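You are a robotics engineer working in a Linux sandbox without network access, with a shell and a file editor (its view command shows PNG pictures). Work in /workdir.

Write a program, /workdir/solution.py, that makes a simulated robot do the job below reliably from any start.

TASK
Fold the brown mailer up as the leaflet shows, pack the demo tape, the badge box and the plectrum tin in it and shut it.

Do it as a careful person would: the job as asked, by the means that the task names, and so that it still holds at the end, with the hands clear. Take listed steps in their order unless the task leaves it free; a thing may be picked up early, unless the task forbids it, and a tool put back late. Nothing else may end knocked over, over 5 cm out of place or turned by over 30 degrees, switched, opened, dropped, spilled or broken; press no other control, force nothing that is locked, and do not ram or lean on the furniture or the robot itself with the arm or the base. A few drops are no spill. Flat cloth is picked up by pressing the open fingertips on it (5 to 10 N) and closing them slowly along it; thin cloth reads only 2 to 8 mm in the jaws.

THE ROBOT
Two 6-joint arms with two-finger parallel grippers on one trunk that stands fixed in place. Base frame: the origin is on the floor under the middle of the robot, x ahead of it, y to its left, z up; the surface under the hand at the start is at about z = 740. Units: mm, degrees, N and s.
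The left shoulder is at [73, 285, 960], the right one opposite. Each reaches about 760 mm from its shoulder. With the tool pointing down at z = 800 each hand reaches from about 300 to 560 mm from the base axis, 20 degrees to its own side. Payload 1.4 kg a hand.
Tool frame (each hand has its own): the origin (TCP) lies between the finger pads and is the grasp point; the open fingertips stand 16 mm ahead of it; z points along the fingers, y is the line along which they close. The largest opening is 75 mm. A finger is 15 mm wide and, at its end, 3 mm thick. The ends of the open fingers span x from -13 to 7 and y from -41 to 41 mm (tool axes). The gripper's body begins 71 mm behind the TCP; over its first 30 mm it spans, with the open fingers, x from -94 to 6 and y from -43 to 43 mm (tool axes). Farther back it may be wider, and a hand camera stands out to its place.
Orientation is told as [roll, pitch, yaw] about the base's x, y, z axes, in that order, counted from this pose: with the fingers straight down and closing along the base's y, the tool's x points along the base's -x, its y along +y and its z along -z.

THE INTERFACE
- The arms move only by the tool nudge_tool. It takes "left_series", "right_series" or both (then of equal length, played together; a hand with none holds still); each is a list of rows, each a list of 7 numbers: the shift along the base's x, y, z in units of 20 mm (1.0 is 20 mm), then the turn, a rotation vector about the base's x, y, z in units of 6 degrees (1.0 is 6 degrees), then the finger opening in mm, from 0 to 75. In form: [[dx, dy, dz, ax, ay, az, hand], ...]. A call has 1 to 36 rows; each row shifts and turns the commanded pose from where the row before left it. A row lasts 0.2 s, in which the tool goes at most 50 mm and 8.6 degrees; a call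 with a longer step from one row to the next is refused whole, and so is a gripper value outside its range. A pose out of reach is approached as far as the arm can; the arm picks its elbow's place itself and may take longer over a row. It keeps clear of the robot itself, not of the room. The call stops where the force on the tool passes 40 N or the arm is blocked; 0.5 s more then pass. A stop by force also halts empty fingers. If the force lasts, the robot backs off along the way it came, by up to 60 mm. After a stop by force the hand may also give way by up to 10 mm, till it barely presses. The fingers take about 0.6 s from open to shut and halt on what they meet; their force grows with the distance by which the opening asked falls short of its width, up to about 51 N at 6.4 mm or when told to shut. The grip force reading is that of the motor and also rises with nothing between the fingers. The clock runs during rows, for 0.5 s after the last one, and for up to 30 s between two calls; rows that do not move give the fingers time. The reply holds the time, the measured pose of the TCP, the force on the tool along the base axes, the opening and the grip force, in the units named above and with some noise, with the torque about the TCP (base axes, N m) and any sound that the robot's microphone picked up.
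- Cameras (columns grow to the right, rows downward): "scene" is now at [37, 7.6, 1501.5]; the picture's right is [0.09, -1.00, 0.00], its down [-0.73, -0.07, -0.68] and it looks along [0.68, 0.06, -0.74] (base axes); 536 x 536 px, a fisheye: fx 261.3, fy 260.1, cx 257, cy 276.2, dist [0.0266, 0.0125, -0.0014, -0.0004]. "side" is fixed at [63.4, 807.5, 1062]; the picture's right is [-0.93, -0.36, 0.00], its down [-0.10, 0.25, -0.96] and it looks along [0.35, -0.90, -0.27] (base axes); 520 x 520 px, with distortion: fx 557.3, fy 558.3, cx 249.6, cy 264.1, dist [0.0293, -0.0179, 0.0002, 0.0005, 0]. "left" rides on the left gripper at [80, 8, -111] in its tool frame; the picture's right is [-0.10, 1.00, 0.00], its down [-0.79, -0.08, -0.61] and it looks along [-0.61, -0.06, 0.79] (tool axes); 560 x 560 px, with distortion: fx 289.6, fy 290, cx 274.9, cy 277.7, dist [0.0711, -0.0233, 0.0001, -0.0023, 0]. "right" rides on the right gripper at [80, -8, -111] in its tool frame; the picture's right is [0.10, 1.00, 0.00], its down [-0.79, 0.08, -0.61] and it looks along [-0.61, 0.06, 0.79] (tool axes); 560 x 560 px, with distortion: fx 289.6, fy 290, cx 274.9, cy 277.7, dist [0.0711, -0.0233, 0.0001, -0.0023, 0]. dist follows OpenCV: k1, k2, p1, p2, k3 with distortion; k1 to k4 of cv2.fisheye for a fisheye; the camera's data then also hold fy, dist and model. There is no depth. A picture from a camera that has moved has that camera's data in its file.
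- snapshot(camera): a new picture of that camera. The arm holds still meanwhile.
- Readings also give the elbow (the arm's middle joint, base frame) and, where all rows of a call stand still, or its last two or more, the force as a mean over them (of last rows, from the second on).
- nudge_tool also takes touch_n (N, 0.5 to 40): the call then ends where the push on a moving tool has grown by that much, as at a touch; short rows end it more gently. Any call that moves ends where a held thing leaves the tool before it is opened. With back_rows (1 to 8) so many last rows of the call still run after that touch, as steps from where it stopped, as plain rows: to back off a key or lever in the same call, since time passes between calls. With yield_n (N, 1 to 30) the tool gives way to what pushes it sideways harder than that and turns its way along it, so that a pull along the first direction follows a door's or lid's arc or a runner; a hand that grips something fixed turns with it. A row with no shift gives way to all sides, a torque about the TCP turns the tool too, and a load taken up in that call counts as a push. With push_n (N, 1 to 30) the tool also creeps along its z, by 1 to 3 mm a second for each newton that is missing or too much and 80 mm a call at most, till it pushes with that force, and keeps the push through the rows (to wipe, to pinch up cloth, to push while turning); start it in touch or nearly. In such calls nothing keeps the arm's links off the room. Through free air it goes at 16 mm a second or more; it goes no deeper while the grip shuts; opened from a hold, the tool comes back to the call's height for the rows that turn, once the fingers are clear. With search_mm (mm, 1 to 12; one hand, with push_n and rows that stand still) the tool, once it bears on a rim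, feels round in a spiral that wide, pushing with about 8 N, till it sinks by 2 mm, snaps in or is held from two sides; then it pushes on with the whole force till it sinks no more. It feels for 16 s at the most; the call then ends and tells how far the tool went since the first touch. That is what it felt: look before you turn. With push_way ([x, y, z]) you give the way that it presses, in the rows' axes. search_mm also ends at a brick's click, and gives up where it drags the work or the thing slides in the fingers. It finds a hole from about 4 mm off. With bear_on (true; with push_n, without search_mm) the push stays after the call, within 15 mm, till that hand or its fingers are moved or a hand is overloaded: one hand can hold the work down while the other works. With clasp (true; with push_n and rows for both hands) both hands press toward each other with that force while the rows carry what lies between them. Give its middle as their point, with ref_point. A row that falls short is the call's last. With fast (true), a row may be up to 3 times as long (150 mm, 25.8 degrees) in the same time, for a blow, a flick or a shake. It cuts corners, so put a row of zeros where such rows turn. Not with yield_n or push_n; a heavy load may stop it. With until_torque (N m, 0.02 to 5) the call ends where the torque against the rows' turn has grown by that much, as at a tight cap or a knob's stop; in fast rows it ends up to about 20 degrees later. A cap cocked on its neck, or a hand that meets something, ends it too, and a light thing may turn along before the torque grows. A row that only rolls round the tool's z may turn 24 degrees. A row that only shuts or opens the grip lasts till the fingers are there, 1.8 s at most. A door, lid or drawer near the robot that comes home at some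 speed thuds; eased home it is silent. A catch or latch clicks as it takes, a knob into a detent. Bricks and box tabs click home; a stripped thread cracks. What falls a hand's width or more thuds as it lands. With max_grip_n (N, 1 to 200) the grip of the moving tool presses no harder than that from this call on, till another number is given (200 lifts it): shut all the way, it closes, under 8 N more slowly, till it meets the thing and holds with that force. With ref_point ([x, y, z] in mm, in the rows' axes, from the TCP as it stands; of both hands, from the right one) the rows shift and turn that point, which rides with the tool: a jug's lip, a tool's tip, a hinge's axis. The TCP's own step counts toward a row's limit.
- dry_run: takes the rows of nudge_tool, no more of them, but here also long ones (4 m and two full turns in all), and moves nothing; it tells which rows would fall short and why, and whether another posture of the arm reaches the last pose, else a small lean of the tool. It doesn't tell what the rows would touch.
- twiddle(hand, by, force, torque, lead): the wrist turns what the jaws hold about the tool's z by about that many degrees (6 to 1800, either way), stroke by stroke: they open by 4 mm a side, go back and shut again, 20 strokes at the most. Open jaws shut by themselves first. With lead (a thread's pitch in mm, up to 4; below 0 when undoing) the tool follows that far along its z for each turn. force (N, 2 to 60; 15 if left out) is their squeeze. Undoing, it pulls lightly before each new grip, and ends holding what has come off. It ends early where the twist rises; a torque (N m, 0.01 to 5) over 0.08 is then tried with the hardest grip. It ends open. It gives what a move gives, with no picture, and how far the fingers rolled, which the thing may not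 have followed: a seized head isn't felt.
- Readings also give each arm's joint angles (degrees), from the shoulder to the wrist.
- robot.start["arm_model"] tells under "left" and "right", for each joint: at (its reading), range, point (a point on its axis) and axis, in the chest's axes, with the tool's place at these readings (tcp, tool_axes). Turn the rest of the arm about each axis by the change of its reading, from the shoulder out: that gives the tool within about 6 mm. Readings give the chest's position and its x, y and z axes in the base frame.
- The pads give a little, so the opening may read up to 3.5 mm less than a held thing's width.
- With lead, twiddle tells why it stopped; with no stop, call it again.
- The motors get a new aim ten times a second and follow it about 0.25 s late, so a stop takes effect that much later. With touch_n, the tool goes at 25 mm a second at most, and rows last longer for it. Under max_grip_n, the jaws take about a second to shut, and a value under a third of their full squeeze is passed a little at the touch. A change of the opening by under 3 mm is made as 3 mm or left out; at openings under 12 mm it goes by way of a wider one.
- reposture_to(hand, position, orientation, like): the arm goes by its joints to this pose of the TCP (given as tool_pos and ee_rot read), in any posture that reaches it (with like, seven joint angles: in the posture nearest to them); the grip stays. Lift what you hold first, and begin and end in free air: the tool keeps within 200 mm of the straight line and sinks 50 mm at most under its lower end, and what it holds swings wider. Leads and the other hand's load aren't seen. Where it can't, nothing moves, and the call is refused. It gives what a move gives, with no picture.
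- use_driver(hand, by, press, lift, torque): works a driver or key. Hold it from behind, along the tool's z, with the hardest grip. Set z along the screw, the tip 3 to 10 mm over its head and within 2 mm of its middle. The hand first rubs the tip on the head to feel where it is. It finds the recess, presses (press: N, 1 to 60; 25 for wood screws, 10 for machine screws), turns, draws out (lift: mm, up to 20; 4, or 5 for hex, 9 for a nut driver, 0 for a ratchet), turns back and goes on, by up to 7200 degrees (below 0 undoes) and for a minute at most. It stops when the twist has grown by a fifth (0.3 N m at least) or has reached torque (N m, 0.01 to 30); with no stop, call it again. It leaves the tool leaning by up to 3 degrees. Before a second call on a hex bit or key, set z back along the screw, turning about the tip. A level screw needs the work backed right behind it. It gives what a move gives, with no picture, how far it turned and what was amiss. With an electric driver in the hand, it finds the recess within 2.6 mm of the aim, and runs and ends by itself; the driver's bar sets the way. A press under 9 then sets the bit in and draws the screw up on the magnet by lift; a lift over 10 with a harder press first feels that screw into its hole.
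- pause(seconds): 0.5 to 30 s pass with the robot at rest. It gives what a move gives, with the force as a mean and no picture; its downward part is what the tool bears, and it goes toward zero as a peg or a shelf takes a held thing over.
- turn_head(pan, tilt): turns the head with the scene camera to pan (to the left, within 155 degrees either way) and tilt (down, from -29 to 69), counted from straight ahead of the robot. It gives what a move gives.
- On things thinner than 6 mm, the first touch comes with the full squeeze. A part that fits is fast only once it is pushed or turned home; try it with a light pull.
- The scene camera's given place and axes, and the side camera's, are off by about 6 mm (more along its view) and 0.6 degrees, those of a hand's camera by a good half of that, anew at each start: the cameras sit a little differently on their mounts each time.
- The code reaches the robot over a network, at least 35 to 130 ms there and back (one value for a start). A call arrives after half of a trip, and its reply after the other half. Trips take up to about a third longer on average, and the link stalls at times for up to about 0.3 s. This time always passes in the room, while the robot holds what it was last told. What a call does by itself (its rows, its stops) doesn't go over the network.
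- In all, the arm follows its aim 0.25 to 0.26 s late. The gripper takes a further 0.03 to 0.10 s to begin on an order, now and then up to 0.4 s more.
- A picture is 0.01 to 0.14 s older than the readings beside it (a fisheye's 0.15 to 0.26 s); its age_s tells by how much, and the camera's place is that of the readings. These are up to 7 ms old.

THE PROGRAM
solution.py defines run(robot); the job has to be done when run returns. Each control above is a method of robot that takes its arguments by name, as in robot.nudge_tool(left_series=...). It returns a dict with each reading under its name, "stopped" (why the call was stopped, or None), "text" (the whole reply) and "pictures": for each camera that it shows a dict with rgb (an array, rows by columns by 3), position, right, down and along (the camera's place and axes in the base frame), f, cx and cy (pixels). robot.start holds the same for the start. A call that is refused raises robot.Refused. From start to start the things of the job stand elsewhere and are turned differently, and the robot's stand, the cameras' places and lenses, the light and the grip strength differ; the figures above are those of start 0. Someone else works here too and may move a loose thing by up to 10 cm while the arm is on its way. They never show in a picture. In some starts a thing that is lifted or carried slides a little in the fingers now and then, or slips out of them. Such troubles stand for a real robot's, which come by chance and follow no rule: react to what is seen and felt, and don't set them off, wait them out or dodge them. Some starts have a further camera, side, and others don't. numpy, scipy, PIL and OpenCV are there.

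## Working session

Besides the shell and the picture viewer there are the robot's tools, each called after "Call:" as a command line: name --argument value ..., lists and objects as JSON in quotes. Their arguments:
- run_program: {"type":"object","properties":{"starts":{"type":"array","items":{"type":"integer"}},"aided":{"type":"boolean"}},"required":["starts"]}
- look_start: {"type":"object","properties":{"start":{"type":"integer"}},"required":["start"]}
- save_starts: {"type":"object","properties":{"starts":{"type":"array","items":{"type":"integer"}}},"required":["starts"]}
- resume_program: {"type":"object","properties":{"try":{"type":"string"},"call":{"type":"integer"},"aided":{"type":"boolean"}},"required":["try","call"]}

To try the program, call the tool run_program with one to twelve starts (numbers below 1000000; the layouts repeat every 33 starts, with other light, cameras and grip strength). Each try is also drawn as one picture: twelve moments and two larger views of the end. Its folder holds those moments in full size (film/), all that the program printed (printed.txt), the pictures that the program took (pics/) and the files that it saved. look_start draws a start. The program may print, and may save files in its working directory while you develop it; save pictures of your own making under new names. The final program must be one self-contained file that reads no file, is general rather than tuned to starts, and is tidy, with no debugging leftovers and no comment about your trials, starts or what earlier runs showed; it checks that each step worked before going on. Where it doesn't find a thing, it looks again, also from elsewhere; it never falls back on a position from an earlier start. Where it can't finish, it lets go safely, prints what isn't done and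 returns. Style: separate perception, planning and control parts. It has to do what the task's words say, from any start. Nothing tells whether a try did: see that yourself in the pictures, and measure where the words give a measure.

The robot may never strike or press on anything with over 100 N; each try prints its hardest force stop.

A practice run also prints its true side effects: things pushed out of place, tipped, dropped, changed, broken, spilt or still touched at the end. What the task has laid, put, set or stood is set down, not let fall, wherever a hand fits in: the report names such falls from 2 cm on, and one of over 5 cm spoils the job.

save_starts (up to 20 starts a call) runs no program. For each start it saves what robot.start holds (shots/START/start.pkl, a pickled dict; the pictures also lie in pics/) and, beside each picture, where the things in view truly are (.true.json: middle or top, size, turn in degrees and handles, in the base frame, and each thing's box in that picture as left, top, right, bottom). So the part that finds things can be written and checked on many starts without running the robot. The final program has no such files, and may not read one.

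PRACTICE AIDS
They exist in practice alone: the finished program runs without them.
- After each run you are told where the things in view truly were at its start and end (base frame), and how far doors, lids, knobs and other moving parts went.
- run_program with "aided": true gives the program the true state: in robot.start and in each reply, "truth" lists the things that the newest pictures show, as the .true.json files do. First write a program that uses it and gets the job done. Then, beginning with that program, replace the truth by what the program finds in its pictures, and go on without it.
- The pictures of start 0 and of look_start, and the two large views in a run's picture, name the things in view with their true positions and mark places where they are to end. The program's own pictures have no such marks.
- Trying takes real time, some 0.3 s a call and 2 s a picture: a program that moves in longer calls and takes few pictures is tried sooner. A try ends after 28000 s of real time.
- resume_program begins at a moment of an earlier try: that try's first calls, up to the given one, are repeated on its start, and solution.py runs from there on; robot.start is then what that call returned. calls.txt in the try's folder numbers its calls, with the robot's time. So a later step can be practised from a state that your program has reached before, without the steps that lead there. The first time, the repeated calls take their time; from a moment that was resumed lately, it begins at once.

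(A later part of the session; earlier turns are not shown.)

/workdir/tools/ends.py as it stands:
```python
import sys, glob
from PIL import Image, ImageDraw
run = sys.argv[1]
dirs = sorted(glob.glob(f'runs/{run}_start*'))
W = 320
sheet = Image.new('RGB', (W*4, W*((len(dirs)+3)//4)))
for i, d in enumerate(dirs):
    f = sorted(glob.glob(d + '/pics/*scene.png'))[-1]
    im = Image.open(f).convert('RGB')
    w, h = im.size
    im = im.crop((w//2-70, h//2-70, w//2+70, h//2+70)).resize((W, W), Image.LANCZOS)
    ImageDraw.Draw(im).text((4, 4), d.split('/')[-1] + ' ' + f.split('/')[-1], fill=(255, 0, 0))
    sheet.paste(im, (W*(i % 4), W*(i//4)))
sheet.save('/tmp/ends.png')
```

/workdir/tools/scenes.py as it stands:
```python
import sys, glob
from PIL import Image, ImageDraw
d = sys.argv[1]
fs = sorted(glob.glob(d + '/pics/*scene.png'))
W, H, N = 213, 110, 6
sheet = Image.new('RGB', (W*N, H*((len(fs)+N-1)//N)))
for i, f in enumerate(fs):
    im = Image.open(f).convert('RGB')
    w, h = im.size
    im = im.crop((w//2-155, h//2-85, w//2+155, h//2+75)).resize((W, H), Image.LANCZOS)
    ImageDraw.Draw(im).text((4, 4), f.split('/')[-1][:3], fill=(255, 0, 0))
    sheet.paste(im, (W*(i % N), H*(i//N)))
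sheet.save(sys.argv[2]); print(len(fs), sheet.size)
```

View /tmp/s108.png

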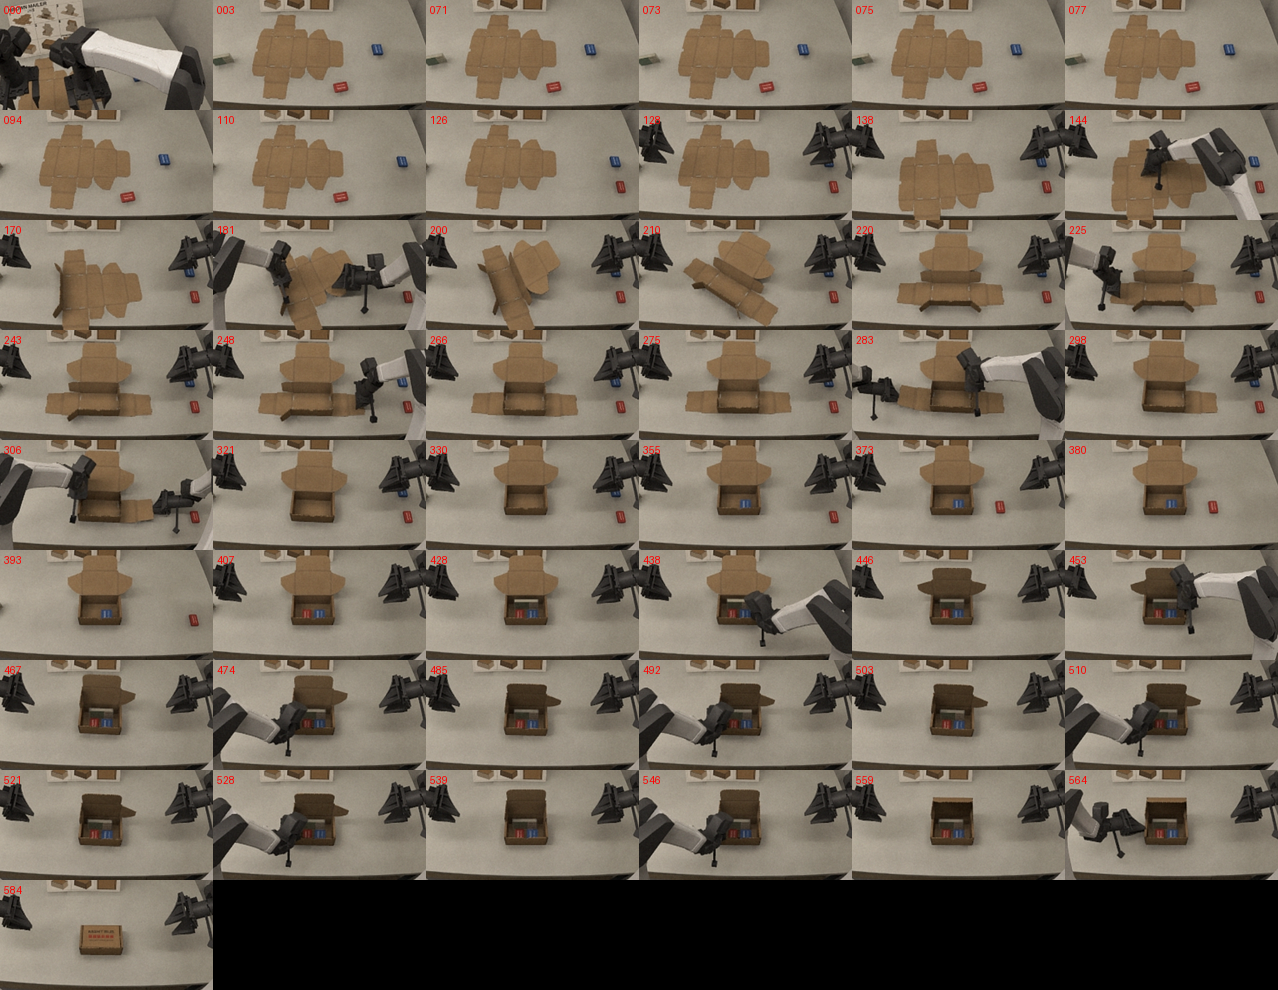

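View /tmp/s112.png

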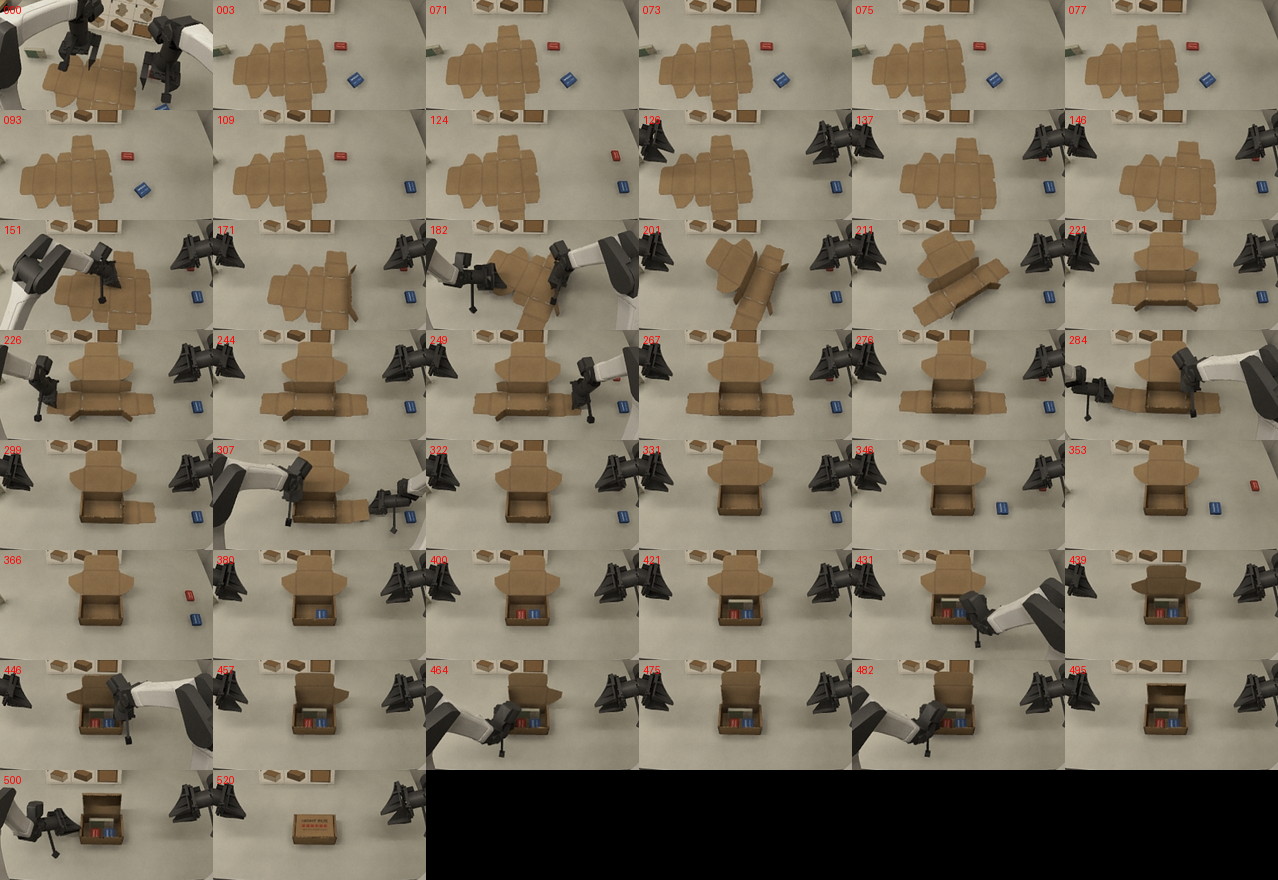

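Call:
run_program --starts '[116,117,118,119,120,121,122,123]' --aided false

```text
start 116: the program ran to its end; ended at 896 s after 451 calls; force stops 0; side effects: none; picture: runs/112_start116/film.png
truly, at the start (base frame, mm): brown mailer middle [453.0, 12.0, 741.0], turned -163.0 degrees; demo tape middle [421.0, 356.0, 775.0], turned -58.0 degrees; brown mailer inside top [454.0, 8.0, 743.0], turned -163.0 degrees; badge box middle [322.0, -183.0, 749.0], turned 43.0 degrees; plectrum tin middle [550.0, -342.0, 748.0], turned -107.0 degrees; brown mailer right back ear middle [373.0, -109.0, 741.0], turned to 0.0 degrees (shut 90.0, open 0.0); brown mailer right lid wing middle [407.0, -196.0, 741.0], turned to 0.0 degrees (shut 90.0, open 0.0); brown mailer right outer wall middle [331.0, -26.0, 741.0], turned to -0.0 degrees (shut 90.0, open 0.0); brown mailer right wall top middle [293.0, -38.0, 741.0], turned to 0.0 degrees (shut 90.0, open 0.0); brown mailer back wall middle [481.0, -77.0, 741.0], turned to -0.0 degrees (shut 90.0, open 0.0); brown mailer lid middle [508.0, -164.0, 741.0], turned to -0.0 degrees (shut 90.0, open 0.0); brown mailer right inner wall middle [256.0, -50.0, 741.0], turned to 0.0 degrees (shut 90.0, open 0.0); brown mailer right front ear middle [318.0, 66.0, 741.0], turned to -0.0 degrees (shut 90.0, open 0.0); brown mailer tuck flap middle [535.0, -248.0, 741.0], turned to -0.0 degrees (shut 90.0, open 0.0); brown mailer front wall middle [425.0, 100.0, 741.0], turned to 0.0 degrees (shut 90.0, open 0.0); brown mailer left lid wing middle [610.0, -131.0, 741.0], turned to 0.0 degrees (shut 90.0, open 0.0)
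truly, at the end (base frame, mm): brown mailer middle [419.0, 5.0, 741.0], turned -90.0 degrees; demo tape middle [449.0, 5.0, 778.0], turned -90.0 degrees; brown mailer inside top [423.0, 5.0, 743.0], turned -90.0 degrees; badge box middle [404.0, -23.0, 752.0], turned 0.0 degrees; plectrum tin middle [405.0, 35.0, 751.0], turned 180.0 degrees; brown mailer left wall top middle [418.0, 93.0, 815.0], turned to 88.6 degrees (shut 90.0, open 0.0); brown mailer right wall top middle [419.0, -82.0, 815.0], turned to 88.4 degrees (shut 90.0, open 0.0)
truly, parts that move: brown mailer right back ear turns from 90 (shut) to 0 (open) degrees: 0 at the start, -27 to 152.1 on the way, 89.5 at the end; brown mailer right lid wing turns from 90 (shut) to 0 (open) degrees: 0 at the start, -1.5 to 172 on the way, 99.3 at the end; brown mailer right outer wall turns from 90 (shut) to 0 (open) degrees: -0 at the start, -0.7 to 90.3 on the way, 89.6 at the end; brown mailer right wall top turns from 90 (shut) to 0 (open) degrees: 0 at the start, -0.6 to 99.2 on the way, 88.4 at the end; brown mailer back wall turns from 90 (shut) to 0 (open) degrees: -0 at the start, -0 to 147.8 on the way, 90.9 at the end; brown mailer lid turns from 90 (shut) to 0 (open) degrees: -0 at the start, -91.1 to 89.3 on the way, 89 at the end; brown mailer right inner wall turns from 90 (shut) to 0 (open) degrees: 0 at the start, -0.1 to 107.1 on the way, 91 at the end; brown mailer right front ear turns from 90 (shut) to 0 (open) degrees: -0 at the start, -72 to 152.7 on the way, 89.5 at the end
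The mailer is folded, packed and shut.

start 117: the program ran to its end; ended at 900 s after 460 calls; force stops 0; side effects: none; picture: runs/112_start117/film.png
truly, at the start (base frame, mm): brown mailer middle [469.0, 50.0, 741.0], turned -23.0 degrees; demo tape middle [420.0, 395.0, 775.0], turned -78.0 degrees; brown mailer inside top [471.0, 54.0, 743.0], turned -23.0 degrees; badge box middle [347.0, -252.0, 749.0], turned -80.0 degrees; plectrum tin middle [527.0, -235.0, 748.0], turned 46.0 degrees; brown mailer left back ear middle [402.0, 179.0, 741.0], turned to 0.0 degrees (shut 90.0, open 0.0); brown mailer left wall top middle [315.0, 116.0, 741.0], turned to 0.0 degrees (shut 90.0, open 0.0); brown mailer left outer wall middle [352.0, 101.0, 741.0], turned to -0.0 degrees (shut 90.0, open 0.0); brown mailer left inner wall middle [279.0, 132.0, 741.0], turned to 0.0 degrees (shut 90.0, open 0.0); brown mailer left lid wing middle [444.0, 261.0, 741.0], turned to 0.0 degrees (shut 90.0, open 0.0); brown mailer back wall middle [506.0, 136.0, 741.0], turned to -0.0 degrees (shut 90.0, open 0.0); brown mailer left front ear middle [329.0, 11.0, 741.0], turned to -0.0 degrees (shut 90.0, open 0.0); brown mailer lid middle [542.0, 219.0, 741.0], turned to -0.0 degrees (shut 90.0, open 0.0); brown mailer front wall middle [432.0, -35.0, 741.0], turned to 0.0 degrees (shut 90.0, open 0.0); brown mailer tuck flap middle [577.0, 300.0, 741.0], turned to -0.0 degrees (shut 90.0, open 0.0); brown mailer right back ear middle [609.0, 89.0, 741.0], turned to 0.0 degrees (shut 90.0, open 0.0)
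truly, at the end (base frame, mm): brown mailer middle [423.0, -4.0, 741.0], turned -89.0 degrees; demo tape middle [451.0, -5.0, 778.0], turned -89.0 degrees; brown mailer inside top [427.0, -4.0, 743.0], turned -89.0 degrees; badge box middle [409.0, -34.0, 752.0], turned 1.0 degrees; plectrum tin middle [408.0, 28.0, 751.0], turned 1.0 degrees; brown mailer right wall top middle [424.0, -91.0, 815.0], turned to 88.8 degrees (shut 90.0, open 0.0); brown mailer left wall top middle [421.0, 84.0, 814.0], turned to 93.5 degrees (shut 90.0, open 0.0)
truly, parts that move: brown mailer left back ear turns from 90 (shut) to 0 (open) degrees: 0 at the start, -28.1 to 151.7 on the way, 89.6 at the end; brown mailer left wall top turns from 90 (shut) to 0 (open) degrees: 0 at the start, -0.5 to 99.1 on the way, 93.5 at the end; brown mailer left outer wall turns from 90 (shut) to 0 (open) degrees: -0 at the start, -1.6 to 90.3 on the way, 89.6 at the end; brown mailer left inner wall turns from 90 (shut) to 0 (open) degrees: 0 at the start, -0.1 to 105.3 on the way, 85.9 at the end; brown mailer left lid wing turns from 90 (shut) to 0 (open) degrees: 0 at the start, -1.8 to 172 on the way, 99.1 at the end; brown mailer back wall turns from 90 (shut) to 0 (open) degrees: -0 at the start, -0 to 148.6 on the way, 90.7 at the end; brown mailer left front ear turns from 90 (shut) to 0 (open) degrees: -0 at the start, -69.7 to 152.3 on the way, 89.5 at the end; brown mailer lid turns from 90 (shut) to 0 (open) degrees: -0 at the start, -93.6 to 89.2 on the way, 89 at the end
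The mailer is folded, packed and shut.

start 118: the program ran to its end; ended at 902 s after 456 calls; force stops 0; side effects: none; picture: runs/112_start118/film.png
truly, at the start (base frame, mm): brown mailer middle [475.0, -191.0, 741.0], turned -32.0 degrees; demo tape middle [486.0, 314.0, 775.0], turned -103.0 degrees; brown mailer inside top [477.0, -187.0, 743.0], turned -32.0 degrees; badge box middle [400.0, -389.0, 749.0], turned 74.0 degrees; plectrum tin middle [659.0, -475.0, 748.0], turned 25.0 degrees; brown mailer front wall middle [426.0, -270.0, 741.0], turned to 0.0 degrees (shut 90.0, open 0.0); brown mailer left front ear middle [331.0, -210.0, 741.0], turned to -0.0 degrees (shut 90.0, open 0.0); brown mailer left inner wall middle [299.0, -82.0, 741.0], turned to -0.0 degrees (shut 90.0, open 0.0); brown mailer left wall top middle [333.0, -103.0, 741.0], turned to -0.0 degrees (shut 90.0, open 0.0); brown mailer left back ear middle [427.0, -54.0, 741.0], turned to 0.0 degrees (shut 90.0, open 0.0); brown mailer right front ear middle [523.0, -328.0, 741.0], turned to -0.0 degrees (shut 90.0, open 0.0); brown mailer left outer wall middle [367.0, -124.0, 741.0], turned to -0.0 degrees (shut 90.0, open 0.0); brown mailer left lid wing middle [481.0, 22.0, 741.0], turned to 0.0 degrees (shut 90.0, open 0.0); brown mailer right outer wall middle [584.0, -258.0, 741.0], turned to -0.0 degrees (shut 90.0, open 0.0); brown mailer right wall top middle [618.0, -279.0, 741.0], turned to 0.0 degrees (shut 90.0, open 0.0); brown mailer back wall middle [524.0, -111.0, 741.0], turned to -0.0 degrees (shut 90.0, open 0.0)
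truly, at the end (base frame, mm): brown mailer middle [417.0, -2.0, 741.0], turned -90.0 degrees; demo tape middle [449.0, -6.0, 778.0], turned -90.0 degrees; brown mailer inside top [421.0, -2.0, 743.0], turned -90.0 degrees; badge box middle [403.0, -32.0, 752.0], turned 179.0 degrees; plectrum tin middle [404.0, 29.0, 751.0], turned 0.0 degrees; brown mailer left wall top middle [417.0, 86.0, 814.0], turned to 93.5 degrees (shut 90.0, open 0.0); brown mailer right wall top middle [416.0, -90.0, 815.0], turned to 88.3 degrees (shut 90.0, open 0.0)
truly, parts that move: brown mailer front wall turns from 90 (shut) to 0 (open) degrees: 0 at the start, -0.1 to 160.2 on the way, 89.3 at the end; brown mailer left front ear turns from 90 (shut) to 0 (open) degrees: -0 at the start, -74.2 to 153.9 on the way, 89.5 at the end; brown mailer left inner wall turns from 90 (shut) to 0 (open) degrees: -0 at the start, -0.1 to 107.7 on the way, 85.9 at the end; brown mailer left wall top turns from 90 (shut) to 0 (open) degrees: -0 at the start, -0.5 to 99.2 on the way, 93.5 at the end; brown mailer left back ear turns from 90 (shut) to 0 (open) degrees: 0 at the start, -26.8 to 150.3 on the way, 89.6 at the end; brown mailer right front ear turns from 90 (shut) to 0 (open) degrees: -0 at the start, -74.2 to 152.9 on the way, 89.5 at the end; brown mailer left outer wall turns from 90 (shut) to 0 (open) degrees: -0 at the start, -0.7 to 90.3 on the way, 89.6 at the end; brown mailer left lid wing turns from 90 (shut) to 0 (open) degrees: 0 at the start, -1.8 to 172 on the way, 99.1 at the end
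The mailer is folded, packed and shut.

start 119: the program ran to its end; ended at 910 s after 467 calls; force stops 0; side effects: none; picture: runs/112_start119/film.png
truly, at the start (base frame, mm): brown mailer middle [483.0, -103.0, 741.0], turned 92.0 degrees; demo tape middle [487.0, 357.0, 775.0], turned -109.0 degrees; brown mailer inside top [479.0, -103.0, 743.0], turned 92.0 degrees; badge box middle [274.0, -334.0, 749.0], turned -122.0 degrees; plectrum tin middle [373.0, -411.0, 748.0], turned -139.0 degrees; brown mailer right lid wing middle [295.0, -4.0, 741.0], turned to 0.0 degrees (shut 90.0, open 0.0); brown mailer right back ear middle [387.0, 6.0, 741.0], turned to 0.0 degrees (shut 90.0, open 0.0); brown mailer lid middle [298.0, -110.0, 741.0], turned to -0.0 degrees (shut 90.0, open 0.0); brown mailer left lid wing middle [303.0, -217.0, 741.0], turned to 0.0 degrees (shut 90.0, open 0.0); brown mailer tuck flap middle [211.0, -114.0, 741.0], turned to -0.0 degrees (shut 90.0, open 0.0); brown mailer left back ear middle [396.0, -219.0, 741.0], turned to 0.0 degrees (shut 90.0, open 0.0); brown mailer back wall middle [390.0, -107.0, 741.0], turned to -0.0 degrees (shut 90.0, open 0.0); brown mailer right wall top middle [476.0, 64.0, 741.0], turned to 0.0 degrees (shut 90.0, open 0.0); brown mailer right outer wall middle [478.0, 24.0, 741.0], turned to -0.0 degrees (shut 90.0, open 0.0); brown mailer right inner wall middle [475.0, 103.0, 741.0], turned to 0.0 degrees (shut 90.0, open 0.0); brown mailer left outer wall middle [488.0, -230.0, 741.0], turned to -0.0 degrees (shut 90.0, open 0.0)
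truly, at the end (base frame, mm): brown mailer middle [422.0, 2.0, 741.0], turned -89.0 degrees; demo tape middle [451.0, 2.0, 778.0], turned -89.0 degrees; brown mailer inside top [426.0, 2.0, 743.0], turned -89.0 degrees; badge box middle [407.0, -30.0, 752.0], turned 1.0 degrees; plectrum tin middle [406.0, 29.0, 751.0], turned -179.0 degrees; brown mailer right wall top middle [423.0, -86.0, 815.0], turned to 88.9 degrees (shut 90.0, open 0.0); brown mailer left wall top middle [421.0, 89.0, 815.0], turned to 87.8 degrees (shut 90.0, open 0.0)
truly, parts that move: brown mailer right lid wing turns from 90 (shut) to 0 (open) degrees: 0 at the start, -1.5 to 172 on the way, 98.1 at the end; brown mailer right back ear turns from 90 (shut) to 0 (open) degrees: 0 at the start, -23.2 to 151.8 on the way, 89.5 at the end; brown mailer lid turns from 90 (shut) to 0 (open) degrees: -0 at the start, -90.1 to 89.2 on the way, 89 at the end; brown mailer left lid wing turns from 90 (shut) to 0 (open) degrees: 0 at the start, -1.6 to 158.7 on the way, 92.1 at the end; brown mailer tuck flap turns from 90 (shut) to 0 (open) degrees: -0 at the start, -1.2 to 112.9 on the way, 90.6 at the end; brown mailer left back ear turns from 90 (shut) to 0 (open) degrees: 0 at the start, -8.3 to 151.2 on the way, 89.7 at the end; brown mailer back wall turns from 90 (shut) to 0 (open) degrees: -0 at the start, -0 to 146.5 on the way, 91.1 at the end; brown mailer right wall top turns from 90 (shut) to 0 (open) degrees: 0 at the start, -0.4 to 99.4 on the way, 88.9 at the end
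The mailer is folded, packed and shut.

start 120: the program ran to its end; ended at 919 s after 473 calls; force stops 0; side effects: none; picture: runs/112_start120/film.png
truly, at the start (base frame, mm): brown mailer middle [340.0, 2.0, 741.0], turned -103.0 degrees; demo tape middle [452.0, 256.0, 775.0], turned -68.0 degrees; brown mailer inside top [344.0, 1.0, 743.0], turned -103.0 degrees; badge box middle [449.0, -215.0, 749.0], turned -70.0 degrees; plectrum tin middle [525.0, -346.0, 748.0], turned -16.0 degrees; brown mailer front wall middle [250.0, 23.0, 741.0], turned to -0.0 degrees (shut 90.0, open 0.0); brown mailer left front ear middle [276.0, 132.0, 741.0], turned to -0.0 degrees (shut 90.0, open 0.0); brown mailer left outer wall middle [369.0, 126.0, 741.0], turned to -0.0 degrees (shut 90.0, open 0.0); brown mailer left wall top middle [378.0, 165.0, 741.0], turned to 0.0 degrees (shut 90.0, open 0.0); brown mailer right wall top middle [303.0, -161.0, 741.0], turned to 0.0 degrees (shut 90.0, open 0.0); brown mailer right outer wall middle [312.0, -122.0, 741.0], turned to -0.0 degrees (shut 90.0, open 0.0); brown mailer right inner wall middle [294.0, -199.0, 741.0], turned to 0.0 degrees (shut 90.0, open 0.0); brown mailer right front ear middle [226.0, -87.0, 741.0], turned to -0.0 degrees (shut 90.0, open 0.0); brown mailer left inner wall middle [387.0, 203.0, 741.0], turned to 0.0 degrees (shut 90.0, open 0.0); brown mailer back wall middle [431.0, -19.0, 741.0], turned to -0.0 degrees (shut 90.0, open 0.0); brown mailer right back ear middle [404.0, -128.0, 741.0], turned to 0.0 degrees (shut 90.0, open 0.0)
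truly, at the end (base frame, mm): brown mailer middle [427.0, 1.0, 741.0], turned -90.0 degrees; demo tape middle [458.0, 2.0, 778.0], turned -90.0 degrees; brown mailer inside top [431.0, 1.0, 743.0], turned -90.0 degrees; badge box middle [413.0, -30.0, 752.0], turned 0.0 degrees; plectrum tin middle [414.0, 29.0, 751.0], turned 0.0 degrees; brown mailer left wall top middle [428.0, 89.0, 815.0], turned to 88.4 degrees (shut 90.0, open 0.0); brown mailer right wall top middle [427.0, -86.0, 815.0], turned to 88.6 degrees (shut 90.0, open 0.0)
truly, parts that move: brown mailer front wall turns from 90 (shut) to 0 (open) degrees: -0 at the start, -0 to 158.7 on the way, 89.5 at the end; brown mailer left front ear turns from 90 (shut) to 0 (open) degrees: -0 at the start, -69.5 to 152 on the way, 89.5 at the end; brown mailer left outer wall turns from 90 (shut) to 0 (open) degrees: -0 at the start, -1.1 to 90.3 on the way, 89.6 at the end; brown mailer left wall top turns from 90 (shut) to 0 (open) degrees: 0 at the start, -0.3 to 99.4 on the way, 88.4 at the end; brown mailer right wall top turns from 90 (shut) to 0 (open) degrees: 0 at the start, -0.4 to 98.6 on the way, 88.6 at the end; brown mailer right outer wall turns from 90 (shut) to 0 (open) degrees: -0 at the start, -1.6 to 90.3 on the way, 89.6 at the end; brown mailer right inner wall turns from 90 (shut) to 0 (open) degrees: 0 at the start, -0.1 to 110.4 on the way, 90.8 at the end; brown mailer right front ear turns from 90 (shut) to 0 (open) degrees: -0 at the start, -69.5 to 152.1 on the way, 89.5 at the end
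The mailer is folded, packed and shut.

start 121: the program ran to its end; ended at 899 s after 463 calls; force stops 0; side effects: none; picture: runs/112_start121/film.png
truly, at the start (base frame, mm): brown mailer middle [387.0, -36.0, 741.0], turned -126.0 degrees; demo tape middle [404.0, 284.0, 775.0], turned -107.0 degrees; brown mailer inside top [390.0, -39.0, 743.0], turned -126.0 degrees; badge box middle [303.0, -313.0, 749.0], turned -133.0 degrees; plectrum tin middle [455.0, -330.0, 748.0], turned 22.0 degrees; brown mailer front wall middle [312.0, 18.0, 741.0], turned to -0.0 degrees (shut 90.0, open 0.0); brown mailer left front ear middle [379.0, 109.0, 741.0], turned to -0.0 degrees (shut 90.0, open 0.0); brown mailer right wall top middle [288.0, -171.0, 741.0], turned to 0.0 degrees (shut 90.0, open 0.0); brown mailer right back ear middle [394.0, -181.0, 741.0], turned to 0.0 degrees (shut 90.0, open 0.0); brown mailer right outer wall middle [311.0, -139.0, 741.0], turned to -0.0 degrees (shut 90.0, open 0.0); brown mailer right inner wall middle [265.0, -203.0, 741.0], turned to 0.0 degrees (shut 90.0, open 0.0); brown mailer left outer wall middle [462.0, 67.0, 741.0], turned to -0.0 degrees (shut 90.0, open 0.0); brown mailer right front ear middle [246.0, -73.0, 741.0], turned to -0.0 degrees (shut 90.0, open 0.0); brown mailer left wall top middle [485.0, 99.0, 741.0], turned to 0.0 degrees (shut 90.0, open 0.0); brown mailer right lid wing middle [472.0, -231.0, 741.0], turned to 0.0 degrees (shut 90.0, open 0.0); brown mailer left inner wall middle [508.0, 131.0, 741.0], turned to 0.0 degrees (shut 90.0, open 0.0)
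truly, at the end (base frame, mm): brown mailer middle [416.0, 1.0, 741.0], turned -90.0 degrees; demo tape middle [445.0, -1.0, 778.0], turned -90.0 degrees; brown mailer inside top [420.0, 1.0, 743.0], turned -90.0 degrees; badge box middle [400.0, -30.0, 752.0], turned -180.0 degrees; plectrum tin middle [400.0, 30.0, 751.0], turned 0.0 degrees; brown mailer right wall top middle [416.0, -87.0, 815.0], turned to 87.8 degrees (shut 90.0, open 0.0); brown mailer left wall top middle [415.0, 89.0, 814.0], turned to 92.6 degrees (shut 90.0, open 0.0)
truly, parts that move: brown mailer front wall turns from 90 (shut) to 0 (open) degrees: -0 at the start, -0 to 159.2 on the way, 89.5 at the end; brown mailer left front ear turns from 90 (shut) to 0 (open) degrees: -0 at the start, -71.3 to 152.9 on the way, 89.5 at the end; brown mailer right wall top turns from 90 (shut) to 0 (open) degrees: 0 at the start, -0.5 to 99.5 on the way, 87.8 at the end; brown mailer right back ear turns from 90 (shut) to 0 (open) degrees: 0 at the start, -29.1 to 151.5 on the way, 89.5 at the end; brown mailer right outer wall turns from 90 (shut) to 0 (open) degrees: -0 at the start, -0.9 to 90.3 on the way, 89.6 at the end; brown mailer right inner wall turns from 90 (shut) to 0 (open) degrees: 0 at the start, -0.1 to 110 on the way, 91.6 at the end; brown mailer left outer wall turns from 90 (shut) to 0 (open) degrees: -0 at the start, -2.5 to 90.3 on the way, 89.6 at the end; brown mailer right front ear turns from 90 (shut) to 0 (open) degrees: -0 at the start, -71.3 to 152.6 on the way, 89.5 at the end
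The mailer is folded, packed and shut.

start 122: the program ran to its end; ended at 904 s after 462 calls; force stops 0; side effects: none; picture: runs/112_start122/film.png
truly, at the start (base frame, mm): brown mailer middle [392.0, 71.0, 741.0], turned -122.0 degrees; demo tape middle [460.0, 353.0, 775.0], turned -105.0 degrees; brown mailer inside top [395.0, 69.0, 743.0], turned -122.0 degrees; badge box middle [294.0, -349.0, 749.0], turned -82.0 degrees; plectrum tin middle [237.0, -252.0, 748.0], turned -140.0 degrees; brown mailer front wall middle [313.0, 120.0, 741.0], turned to 0.0 degrees (shut 90.0, open 0.0); brown mailer right inner wall middle [282.0, -104.0, 741.0], turned to 0.0 degrees (shut 90.0, open 0.0); brown mailer right wall top middle [303.0, -71.0, 741.0], turned to 0.0 degrees (shut 90.0, open 0.0); brown mailer right outer wall middle [324.0, -37.0, 741.0], turned to -0.0 degrees (shut 90.0, open 0.0); brown mailer right front ear middle [254.0, 24.0, 741.0], turned to -0.0 degrees (shut 90.0, open 0.0); brown mailer right back ear middle [410.0, -73.0, 741.0], turned to 0.0 degrees (shut 90.0, open 0.0); brown mailer left front ear middle [374.0, 215.0, 741.0], turned to -0.0 degrees (shut 90.0, open 0.0); brown mailer left outer wall middle [459.0, 179.0, 741.0], turned to -0.0 degrees (shut 90.0, open 0.0); brown mailer back wall middle [471.0, 22.0, 741.0], turned to -0.0 degrees (shut 90.0, open 0.0); brown mailer right lid wing middle [491.0, -117.0, 741.0], turned to 0.0 degrees (shut 90.0, open 0.0); brown mailer left wall top middle [480.0, 213.0, 741.0], turned to 0.0 degrees (shut 90.0, open 0.0)
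truly, at the end (base frame, mm): brown mailer middle [423.0, 10.0, 741.0], turned -89.0 degrees; demo tape middle [452.0, 10.0, 778.0], turned -89.0 degrees; brown mailer inside top [427.0, 10.0, 743.0], turned -89.0 degrees; badge box middle [409.0, -20.0, 752.0], turned 0.0 degrees; brown mailer left wall top middle [422.0, 97.0, 815.0], turned to 88.8 degrees (shut 90.0, open 0.0); brown mailer right wall top middle [424.0, -78.0, 815.0], turned to 88.9 degrees (shut 90.0, open 0.0)
truly, parts that move: brown mailer front wall turns from 90 (shut) to 0 (open) degrees: 0 at the start, 0 to 158.7 on the way, 89.3 at the end; brown mailer right inner wall turns from 90 (shut) to 0 (open) degrees: 0 at the start, 0 to 105.8 on the way, 90.6 at the end; brown mailer right wall top turns from 90 (shut) to 0 (open) degrees: 0 at the start, -0.5 to 99.1 on the way, 88.9 at the end; brown mailer right outer wall turns from 90 (shut) to 0 (open) degrees: -0 at the start, -0.9 to 90.3 on the way, 89.6 at the end; brown mailer right front ear turns from 90 (shut) to 0 (open) degrees: -0 at the start, -69.6 to 152.1 on the way, 89.5 at the end; brown mailer right back ear turns from 90 (shut) to 0 (open) degrees: 0 at the start, -24.1 to 151.4 on the way, 89.5 at the end; brown mailer left front ear turns from 90 (shut) to 0 (open) degrees: -0 at the start, -69.6 to 152.1 on the way, 89.5 at the end; brown mailer left outer wall turns from 90 (shut) to 0 (open) degrees: -0 at the start, -0.9 to 90.3 on the way, 89.6 at the end
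The mailer is folded, packed and shut.

start 123: the program ran to its end; ended at 932 s after 475 calls; force stops 0; side effects: none; picture: runs/112_start123/film.png
truly, at the start (base frame, mm): brown mailer middle [375.0, -11.0, 741.0], turned -93.0 degrees; demo tape middle [527.0, 198.0, 775.0], turned -108.0 degrees; brown mailer inside top [379.0, -11.0, 743.0], turned -93.0 degrees; badge box middle [365.0, -383.0, 749.0], turned 19.0 degrees; plectrum tin middle [608.0, -230.0, 748.0], turned 92.0 degrees; brown mailer left front ear middle [290.0, 107.0, 741.0], turned to -0.0 degrees (shut 90.0, open 0.0); brown mailer left outer wall middle [382.0, 116.0, 741.0], turned to -0.0 degrees (shut 90.0, open 0.0); brown mailer left wall top middle [385.0, 156.0, 741.0], turned to 0.0 degrees (shut 90.0, open 0.0); brown mailer front wall middle [282.0, -5.0, 741.0], turned to -0.0 degrees (shut 90.0, open 0.0); brown mailer left inner wall middle [387.0, 195.0, 741.0], turned to 0.0 degrees (shut 90.0, open 0.0); brown mailer left back ear middle [473.0, 96.0, 741.0], turned to 0.0 degrees (shut 90.0, open 0.0); brown mailer back wall middle [468.0, -16.0, 741.0], turned to -0.0 degrees (shut 90.0, open 0.0); brown mailer right front ear middle [277.0, -118.0, 741.0], turned to -0.0 degrees (shut 90.0, open 0.0); brown mailer right wall top middle [365.0, -178.0, 741.0], turned to 0.0 degrees (shut 90.0, open 0.0); brown mailer right inner wall middle [363.0, -217.0, 741.0], turned to 0.0 degrees (shut 90.0, open 0.0); brown mailer right outer wall middle [368.0, -138.0, 741.0], turned to -0.0 degrees (shut 90.0, open 0.0)
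truly, at the end (base frame, mm): brown mailer middle [418.0, 3.0, 741.0], turned -90.0 degrees; demo tape middle [446.0, 2.0, 778.0], turned -89.0 degrees; brown mailer inside top [422.0, 3.0, 743.0], turned -90.0 degrees; badge box middle [405.0, -28.0, 752.0], turned 0.0 degrees; plectrum tin middle [403.0, 30.0, 751.0], turned 0.0 degrees; brown mailer left wall top middle [418.0, 91.0, 814.0], turned to 90.7 degrees (shut 90.0, open 0.0); brown mailer right wall top middle [419.0, -85.0, 815.0], turned to 88.9 degrees (shut 90.0, open 0.0)
truly, parts that move: brown mailer left front ear turns from 90 (shut) to 0 (open) degrees: -0 at the start, -69.7 to 152.7 on the way, 89.5 at the end; brown mailer left outer wall turns from 90 (shut) to 0 (open) degrees: -0 at the start, -0.4 to 90.3 on the way, 89.6 at the end; brown mailer left wall top turns from 90 (shut) to 0 (open) degrees: 0 at the start, -0.4 to 98.6 on the way, 90.7 at the end; brown mailer front wall turns from 90 (shut) to 0 (open) degrees: -0 at the start, -0 to 158.7 on the way, 89.3 at the end; brown mailer left inner wall turns from 90 (shut) to 0 (open) degrees: 0 at the start, 0 to 106.5 on the way, 89 at the end; brown mailer left back ear turns from 90 (shut) to 0 (open) degrees: 0 at the start, -10.1 to 151.4 on the way, 89.5 at the end; brown mailer back wall turns from 90 (shut) to 0 (open) degrees: -0 at the start, -0.1 to 147.8 on the way, 90.3 at the end; brown mailer right front ear turns from 90 (shut) to 0 (open) degrees: -0 at the start, -69.7 to 152.8 on the way, 89.5 at the end
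The mailer is folded, packed and shut.
```

```bash
cd /workdir && python3 tools/ends.py 112; python3 tools/scenes.py runs/112_start122 /tmp/s122.png; grep -n "^TRIES" solution.py; for r in 110 111 112; do for d in runs/${r}_start*; do echo -n "$d $(ls $d/pics/*scene.png | wc -l); "; done; echo; done; grep -n "def fold_wing" -A75 solution.py
```

```text
41 (1278, 770)
runs/110_start100 41; runs/110_start101 41; runs/110_start102 43; runs/110_start103 42; runs/110_start104 42; runs/110_start105 42; runs/110_start106 42; runs/110_start107 42; 
runs/111_start108 49; runs/111_start109 44; runs/111_start110 42; runs/111_start111 41; runs/111_start112 44; runs/111_start113 41; runs/111_start114 41; runs/111_start115 40; 
runs/112_start116 41; runs/112_start117 41; runs/112_start118 41; runs/112_start119 42; runs/112_start120 43; runs/112_start121 41; runs/112_start122 41; runs/112_start123 43; 
2339:    def fold_wing(self, side):
2340-        def attempt():
2341-            with self.wall_held(-side, as_stop=True):
2342-                stroke = WingFold(self.mailer, side)
2343-                self.expect({('wing', side): 92})
2344-                self.visit(HAND_AT[side], stroke.approach)
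2345-                self.play(HAND_AT[side], *stroke.fold)
2346-                self.body.wait(3)
2347-                self.play(HAND_AT[side], stroke.leave)
2348-
2349-        self.achieve_fold(attempt, {('wing', side): (-12, 108), 'lid': (-42, 30)}, 80, lambda: self.raise_lid(side))
2350-
2351-    def bend_flap(self):
2352-        hand, stroke = HAND_AT[1], FlapFold(self.mailer, 1)
2353-        self.expect({'lid': -12, 'flap': 60})
2354-        self.visit(hand, stroke.approach)
2355-        self.play(hand, stroke.take, settle=2)
2356-        self.expect_grip(hand, 1.2, 'tuck flap')
2357-        self.play(hand, *stroke.fold)
2358-        self.body.wait(2)
2359-        self.play(hand, stroke.ease)
2360-        self.let_go(hand, 40)
2361-
2362-    def fold_flap(self):
2363-        def attempt():
2364-            with self.wall_held(-1):
2365-                self.bend_flap()
2366-
2367-        self.achieve_fold(attempt, {'flap': (0, 96), 'lid': (-42, 30)}, 42,
2368-                          lambda: self.bring_box(WallHold.STATION, 25, 8))
2369-
2370-    def shut(self):
2371-        """A lid that hangs forward with its flap outside has too little spring to tuck against: it is bent back."""
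2372-        def attempt():
2373-            hand, holder, hanging = HAND_AT[1], HAND_AT[-1], self.mailer.angles['lid'] > 3
2374-            if not hanging:
2375-                self.bring_box(WallHold.STATION, 15, 6)
2376-            self.bear_down(holder, self.routed(holder, Closing(self.mailer, 1).hold))
2377-            self.glance(hand)
2378-            stroke = Closing(self.mailer, 1)
2379-            if hanging and not stroke.flap_is_in:
2380-                self.bend_flap()
2381-                return self.play(holder, stroke.unhold, settle=0)
2382-            self.expect({'lid': 90, 'flap': 92}, {'lid': 45, 'flap': 70})
2383-            self.visit(hand, stroke.approach)
2384-            self.play(hand, *stroke.swing, *stroke.tuck)
2385-            self.body.move({hand: stroke.spread, holder: stroke.unhold})
2386-            self.play(hand, *stroke.press, settle=2)
2387-            self.play(hand, stroke.leave)
2388-            self.body.wait(3)
2389-
2390-        self.achieve(lambda: self.mailer.angles['lid'] >= 84, attempt,
2391-                     lambda: self.survey({'lid': (-24, 90), 'flap': (30, 108)}), 7)
2392-
2393-    def stand_clear(self):
2394-        with suppress(Trouble):
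2395-            self.back_out()
2396-            self.pose_both(stowed)
2397-
2398-
2399-def run(robot):
2400-    job = Job(robot)
2401-    steps = job.steps()
2402-    try:
2403-        while steps:
2404-            steps[0][1]()
2405-            steps.pop(0)
2406-    except Trouble as trouble:
2407-        print(f'Giving up: {trouble}. Not done:', '; '.join(name for name, _ in steps) + '.')
2408-    else:
2409-        print('The mailer is folded, packed and shut.')
2410-    job.stand_clear()
```

View /tmp/s122.png

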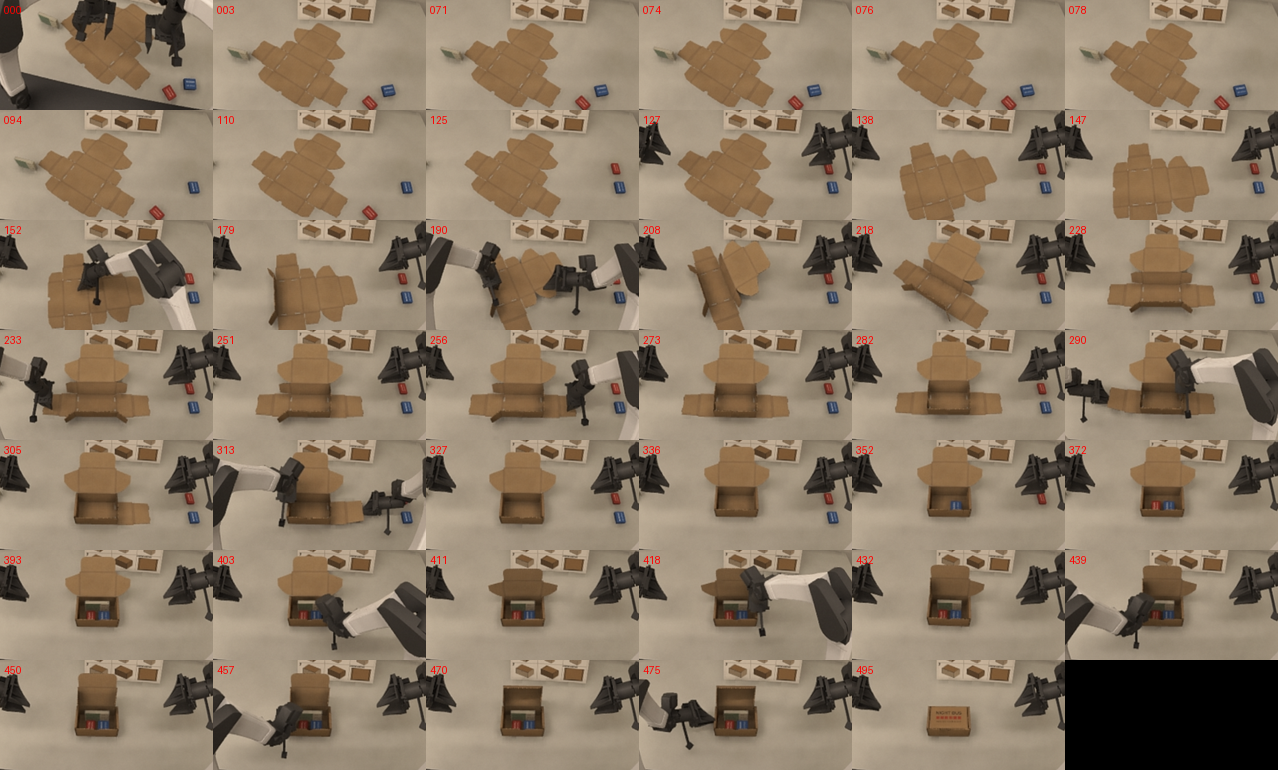

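View /tmp/ends.png

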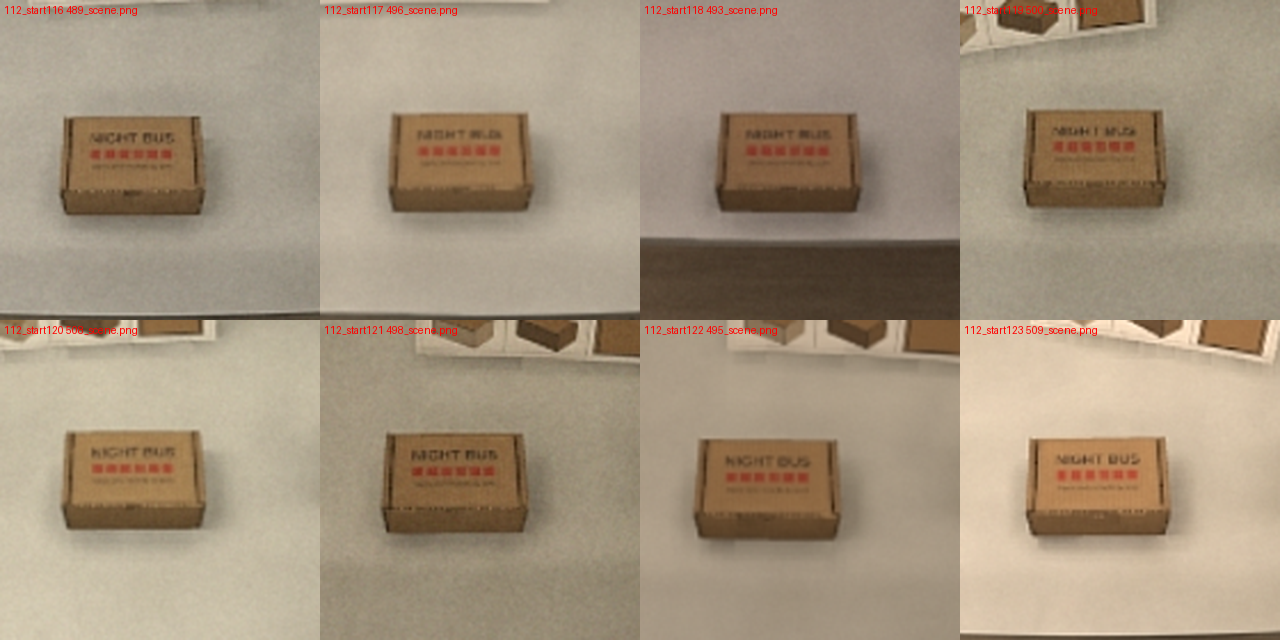

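```bash
cd /workdir && grep -n "TRIES" solution.py | head -4; grep -n "^class WingFold" -A48 solution.py; grep -n "def achieve_fold" -A22 solution.py; grep -n "def raise_lid" -A26 solution.py; grep -n "def wall_held" -A24 solution.py; ls runs/111_start108/pics | awk -F_ '$1>=465 && $1<=541' | grep png | tr '\n' ' '
```

```text
1866:    TRIES = 4
1995:        for attempt in range(self.TRIES):
2035:    def achieve(self, done, attempt, look, tries=TRIES):
2084:        for _ in range(self.TRIES):
1401:class WingFold:
1402-    """One finger swings a wing of the lid forward; the other comes behind the lid, and they squeeze the wing over.
1403-
1404-    The lid gives way till it leans on the other hand, at about the angle STOP.
1405-    """
1406-    STOP = 11
1407-
1408-    def __init__(self, box, side):
1409-        lid = box.angles['lid']
1410-        R = lid_tool(box, side, max(lid + 5, -3))
1411-        pad = pad_toward(R, box.way('lid', 0, 0, 1))
1412-
1413-        def at(x, z, opening=62, wing=0, force=0.0, give=0, rows=None):
1414-            shape = box.bent({('wing', side): wing, 'lid': lid + give * (self.STOP - lid)})
1415-            return Way(shape.at('lid', x * side, 186, z), R, opening, force * shape.way(('wing', side), 0, 0, 1),
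1416-                       pad=pad, rows=rows)
1417-
1418-        if box.angles['wing', side] < 35:
1419-            self.approach = [at(172, -15), at(126, -12)]
1420-            swing = [at(126, 0, 62, 0, 0.5, 0, 2), at(122, 20, 62, 25, 1.5, 1, 4), at(111, 35, 62, 50, 2.5, 1, 3),
1421-                     at(95, 40, 62, 70, 3, 0.7, 2), at(79, 39, 62, 88, 3.5, 0.3, 2)]
1422-        else:
1423-            self.approach = [at(172, 34), at(130, 34)]
1424-            swing = [at(79, 36, 62, 88, 1, rows=5)]
1425-        self.fold = [swing, [at(60, 31, 42, 120, 4, rows=4)], [at(52, 17, 21, 150, 3, rows=4)],
1426-                     [at(52, 7, 10, 165, 1.5, rows=3)]]
1427-        self.leave = [at(60, 31, 42, 120, 1, rows=4), at(80, 40, rows=3), at(110, 40), at(172, 40)]
1428-
1429-
1430-class FlapFold:
1431-    """A hand takes the tuck flap by its faces and bends it forward, drawing the lid back as it does."""
1432-
1433-    def __init__(self, box, side):
1434-        self.box, self.side = box, side
1435-        lid, flap = box.angles['lid'], box.angles['flap']
1436-        around = Way(self.held(lid, flap).p, self.held(0, np.clip(lid + flap - 35, 18, 66)).R)
1437-        self.approach = [around.back(55, opening=70), around.but(step=15)]
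1438-        self.take = [(around if lid + flap > 53 else self.held(0, 18)).but(opening=0, rows=5)]
1439-        raising = [(angle, min(66 - angle, 42)) for angle in np.arange(lid - 14, 0, -16)]
1440-        self.fold = [[self.bend(*key)] for key in (*raising, (-8, 50), (-20, 80), (-30, 100), (-40, 116))]
1441-        self.ease = [self.held(-30, 90), self.held(-20, 68)]
1442-
1443-    def held(self, lid, flap):
1444-        c, n = cos_sin(31)
1445-        shape = self.box.bent({'lid': lid, 'flap': flap})
1446-        return Way(*shape.pinch('flap', (30 * self.side, 268), (self.side * n, c), (self.side, 0)))
1447-
1448-    def bend(self, lid, flap):
1449-        """The grip at these angles, with the load that both creases take there."""
2046:    def achieve_fold(self, attempt, ranges, least, prepare):
2047-        """Fold till the first crease in ranges rests at the least angle or more."""
2048-        def prepared_attempt():
2049-            prepare()
2050-            attempt()
2051-        crease = next(iter(ranges))
2052-        self.achieve(lambda: self.mailer.angles[crease] >= least, prepared_attempt, lambda: self.survey(ranges))
2053-
2054-    def expect(self, *shapes):
2055-        """Note the angles that the mailer may have after the stroke that now begins."""
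2056-        self.outcomes = [self.mailer.bent(angles) for angles in shapes]
2057-
2058-    def is_at(self, station, distance, turn):
2059-        return np.less((*offset_from(self.mailer, station), -self.mailer.angles['base']), (distance, turn, 8)).all()
2060-
2061-    # The things to pack
2062-
2063-    def close_in(self, plan):
2064-        """Look at a thing from ever closer. Returns the plan for where it truly stands, or None if it has moved."""
2065-        def seen_after(ways):
2066-            self.play(hand, ways)
2067-            return find_item(self.body.view(hand), name, near=plan.item.foot)
2068-
2326:    def raise_lid(self, side):
2327-        def attempt():
2328-            with self.wall_held(-side):
2329-                stroke = LidLift(self.mailer, side, next(tops))
2330-                self.expect({'lid': -2})
2331-                self.visit(HAND_AT[side], stroke.approach)
2332-                self.play(HAND_AT[side], stroke.push)
2333-                self.body.wait(2)
2334-                self.play(HAND_AT[side], stroke.leave)
2335-
2336-        tops = iter((17, 23, 29, 29))
2337-        self.achieve_fold(attempt, {'lid': (-60, 24)}, -14, lambda: self.bring_box(WallHold.STATION, 25, 8))
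2338-
2339-    def fold_wing(self, side):
2340-        def attempt():
2341-            with self.wall_held(-side, as_stop=True):
2342-                stroke = WingFold(self.mailer, side)
2343-                self.expect({('wing', side): 92})
2344-                self.visit(HAND_AT[side], stroke.approach)
2345-                self.play(HAND_AT[side], *stroke.fold)
2346-                self.body.wait(3)
2347-                self.play(HAND_AT[side], stroke.leave)
2348-
2349-        self.achieve_fold(attempt, {('wing', side): (-12, 108), 'lid': (-42, 30)}, 80, lambda: self.raise_lid(side))
2350-
2351-    def bend_flap(self):
2352-        hand, stroke = HAND_AT[1], FlapFold(self.mailer, 1)
2315:    def wall_held(self, side, as_stop=False):
2316-        hand, hold = HAND_AT[side], WallHold(self.mailer, side, as_stop)
2317-        self.visit(hand, hold.approach)
2318-        self.play(hand, hold.take)
2319-        self.expect_grip(hand, 5, 'side wall')
2320-        self.mailer = hold.result
2321-        self.bear_down(hand, hold.hold)
2322-        self.glance(OTHER[hand])
2323-        yield
2324-        self.play(hand, hold.leave, settle=0)
2325-
2326-    def raise_lid(self, side):
2327-        def attempt():
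2328-            with self.wall_held(-side):
2329-                stroke = LidLift(self.mailer, side, next(tops))
2330-                self.expect({'lid': -2})
2331-                self.visit(HAND_AT[side], stroke.approach)
2332-                self.play(HAND_AT[side], stroke.push)
2333-                self.body.wait(2)
2334-                self.play(HAND_AT[side], stroke.leave)
2335-
2336-        tops = iter((17, 23, 29, 29))
2337-        self.achieve_fold(attempt, {'lid': (-60, 24)}, -14, lambda: self.bring_box(WallHold.STATION, 25, 8))
2338-
2339-    def fold_wing(self, side):
467_scene.png 468_left.png 469_right.png 474_scene.png 475_right.png 485_scene.png 486_left.png 487_right.png 492_scene.png 493_right.png 503_scene.png 504_left.png 505_right.png 510_scene.png 511_right.png 521_scene.png 522_left.png 523_right.png 528_scene.png 529_right.png 539_scene.png 540_left.png 541_right.png 
```

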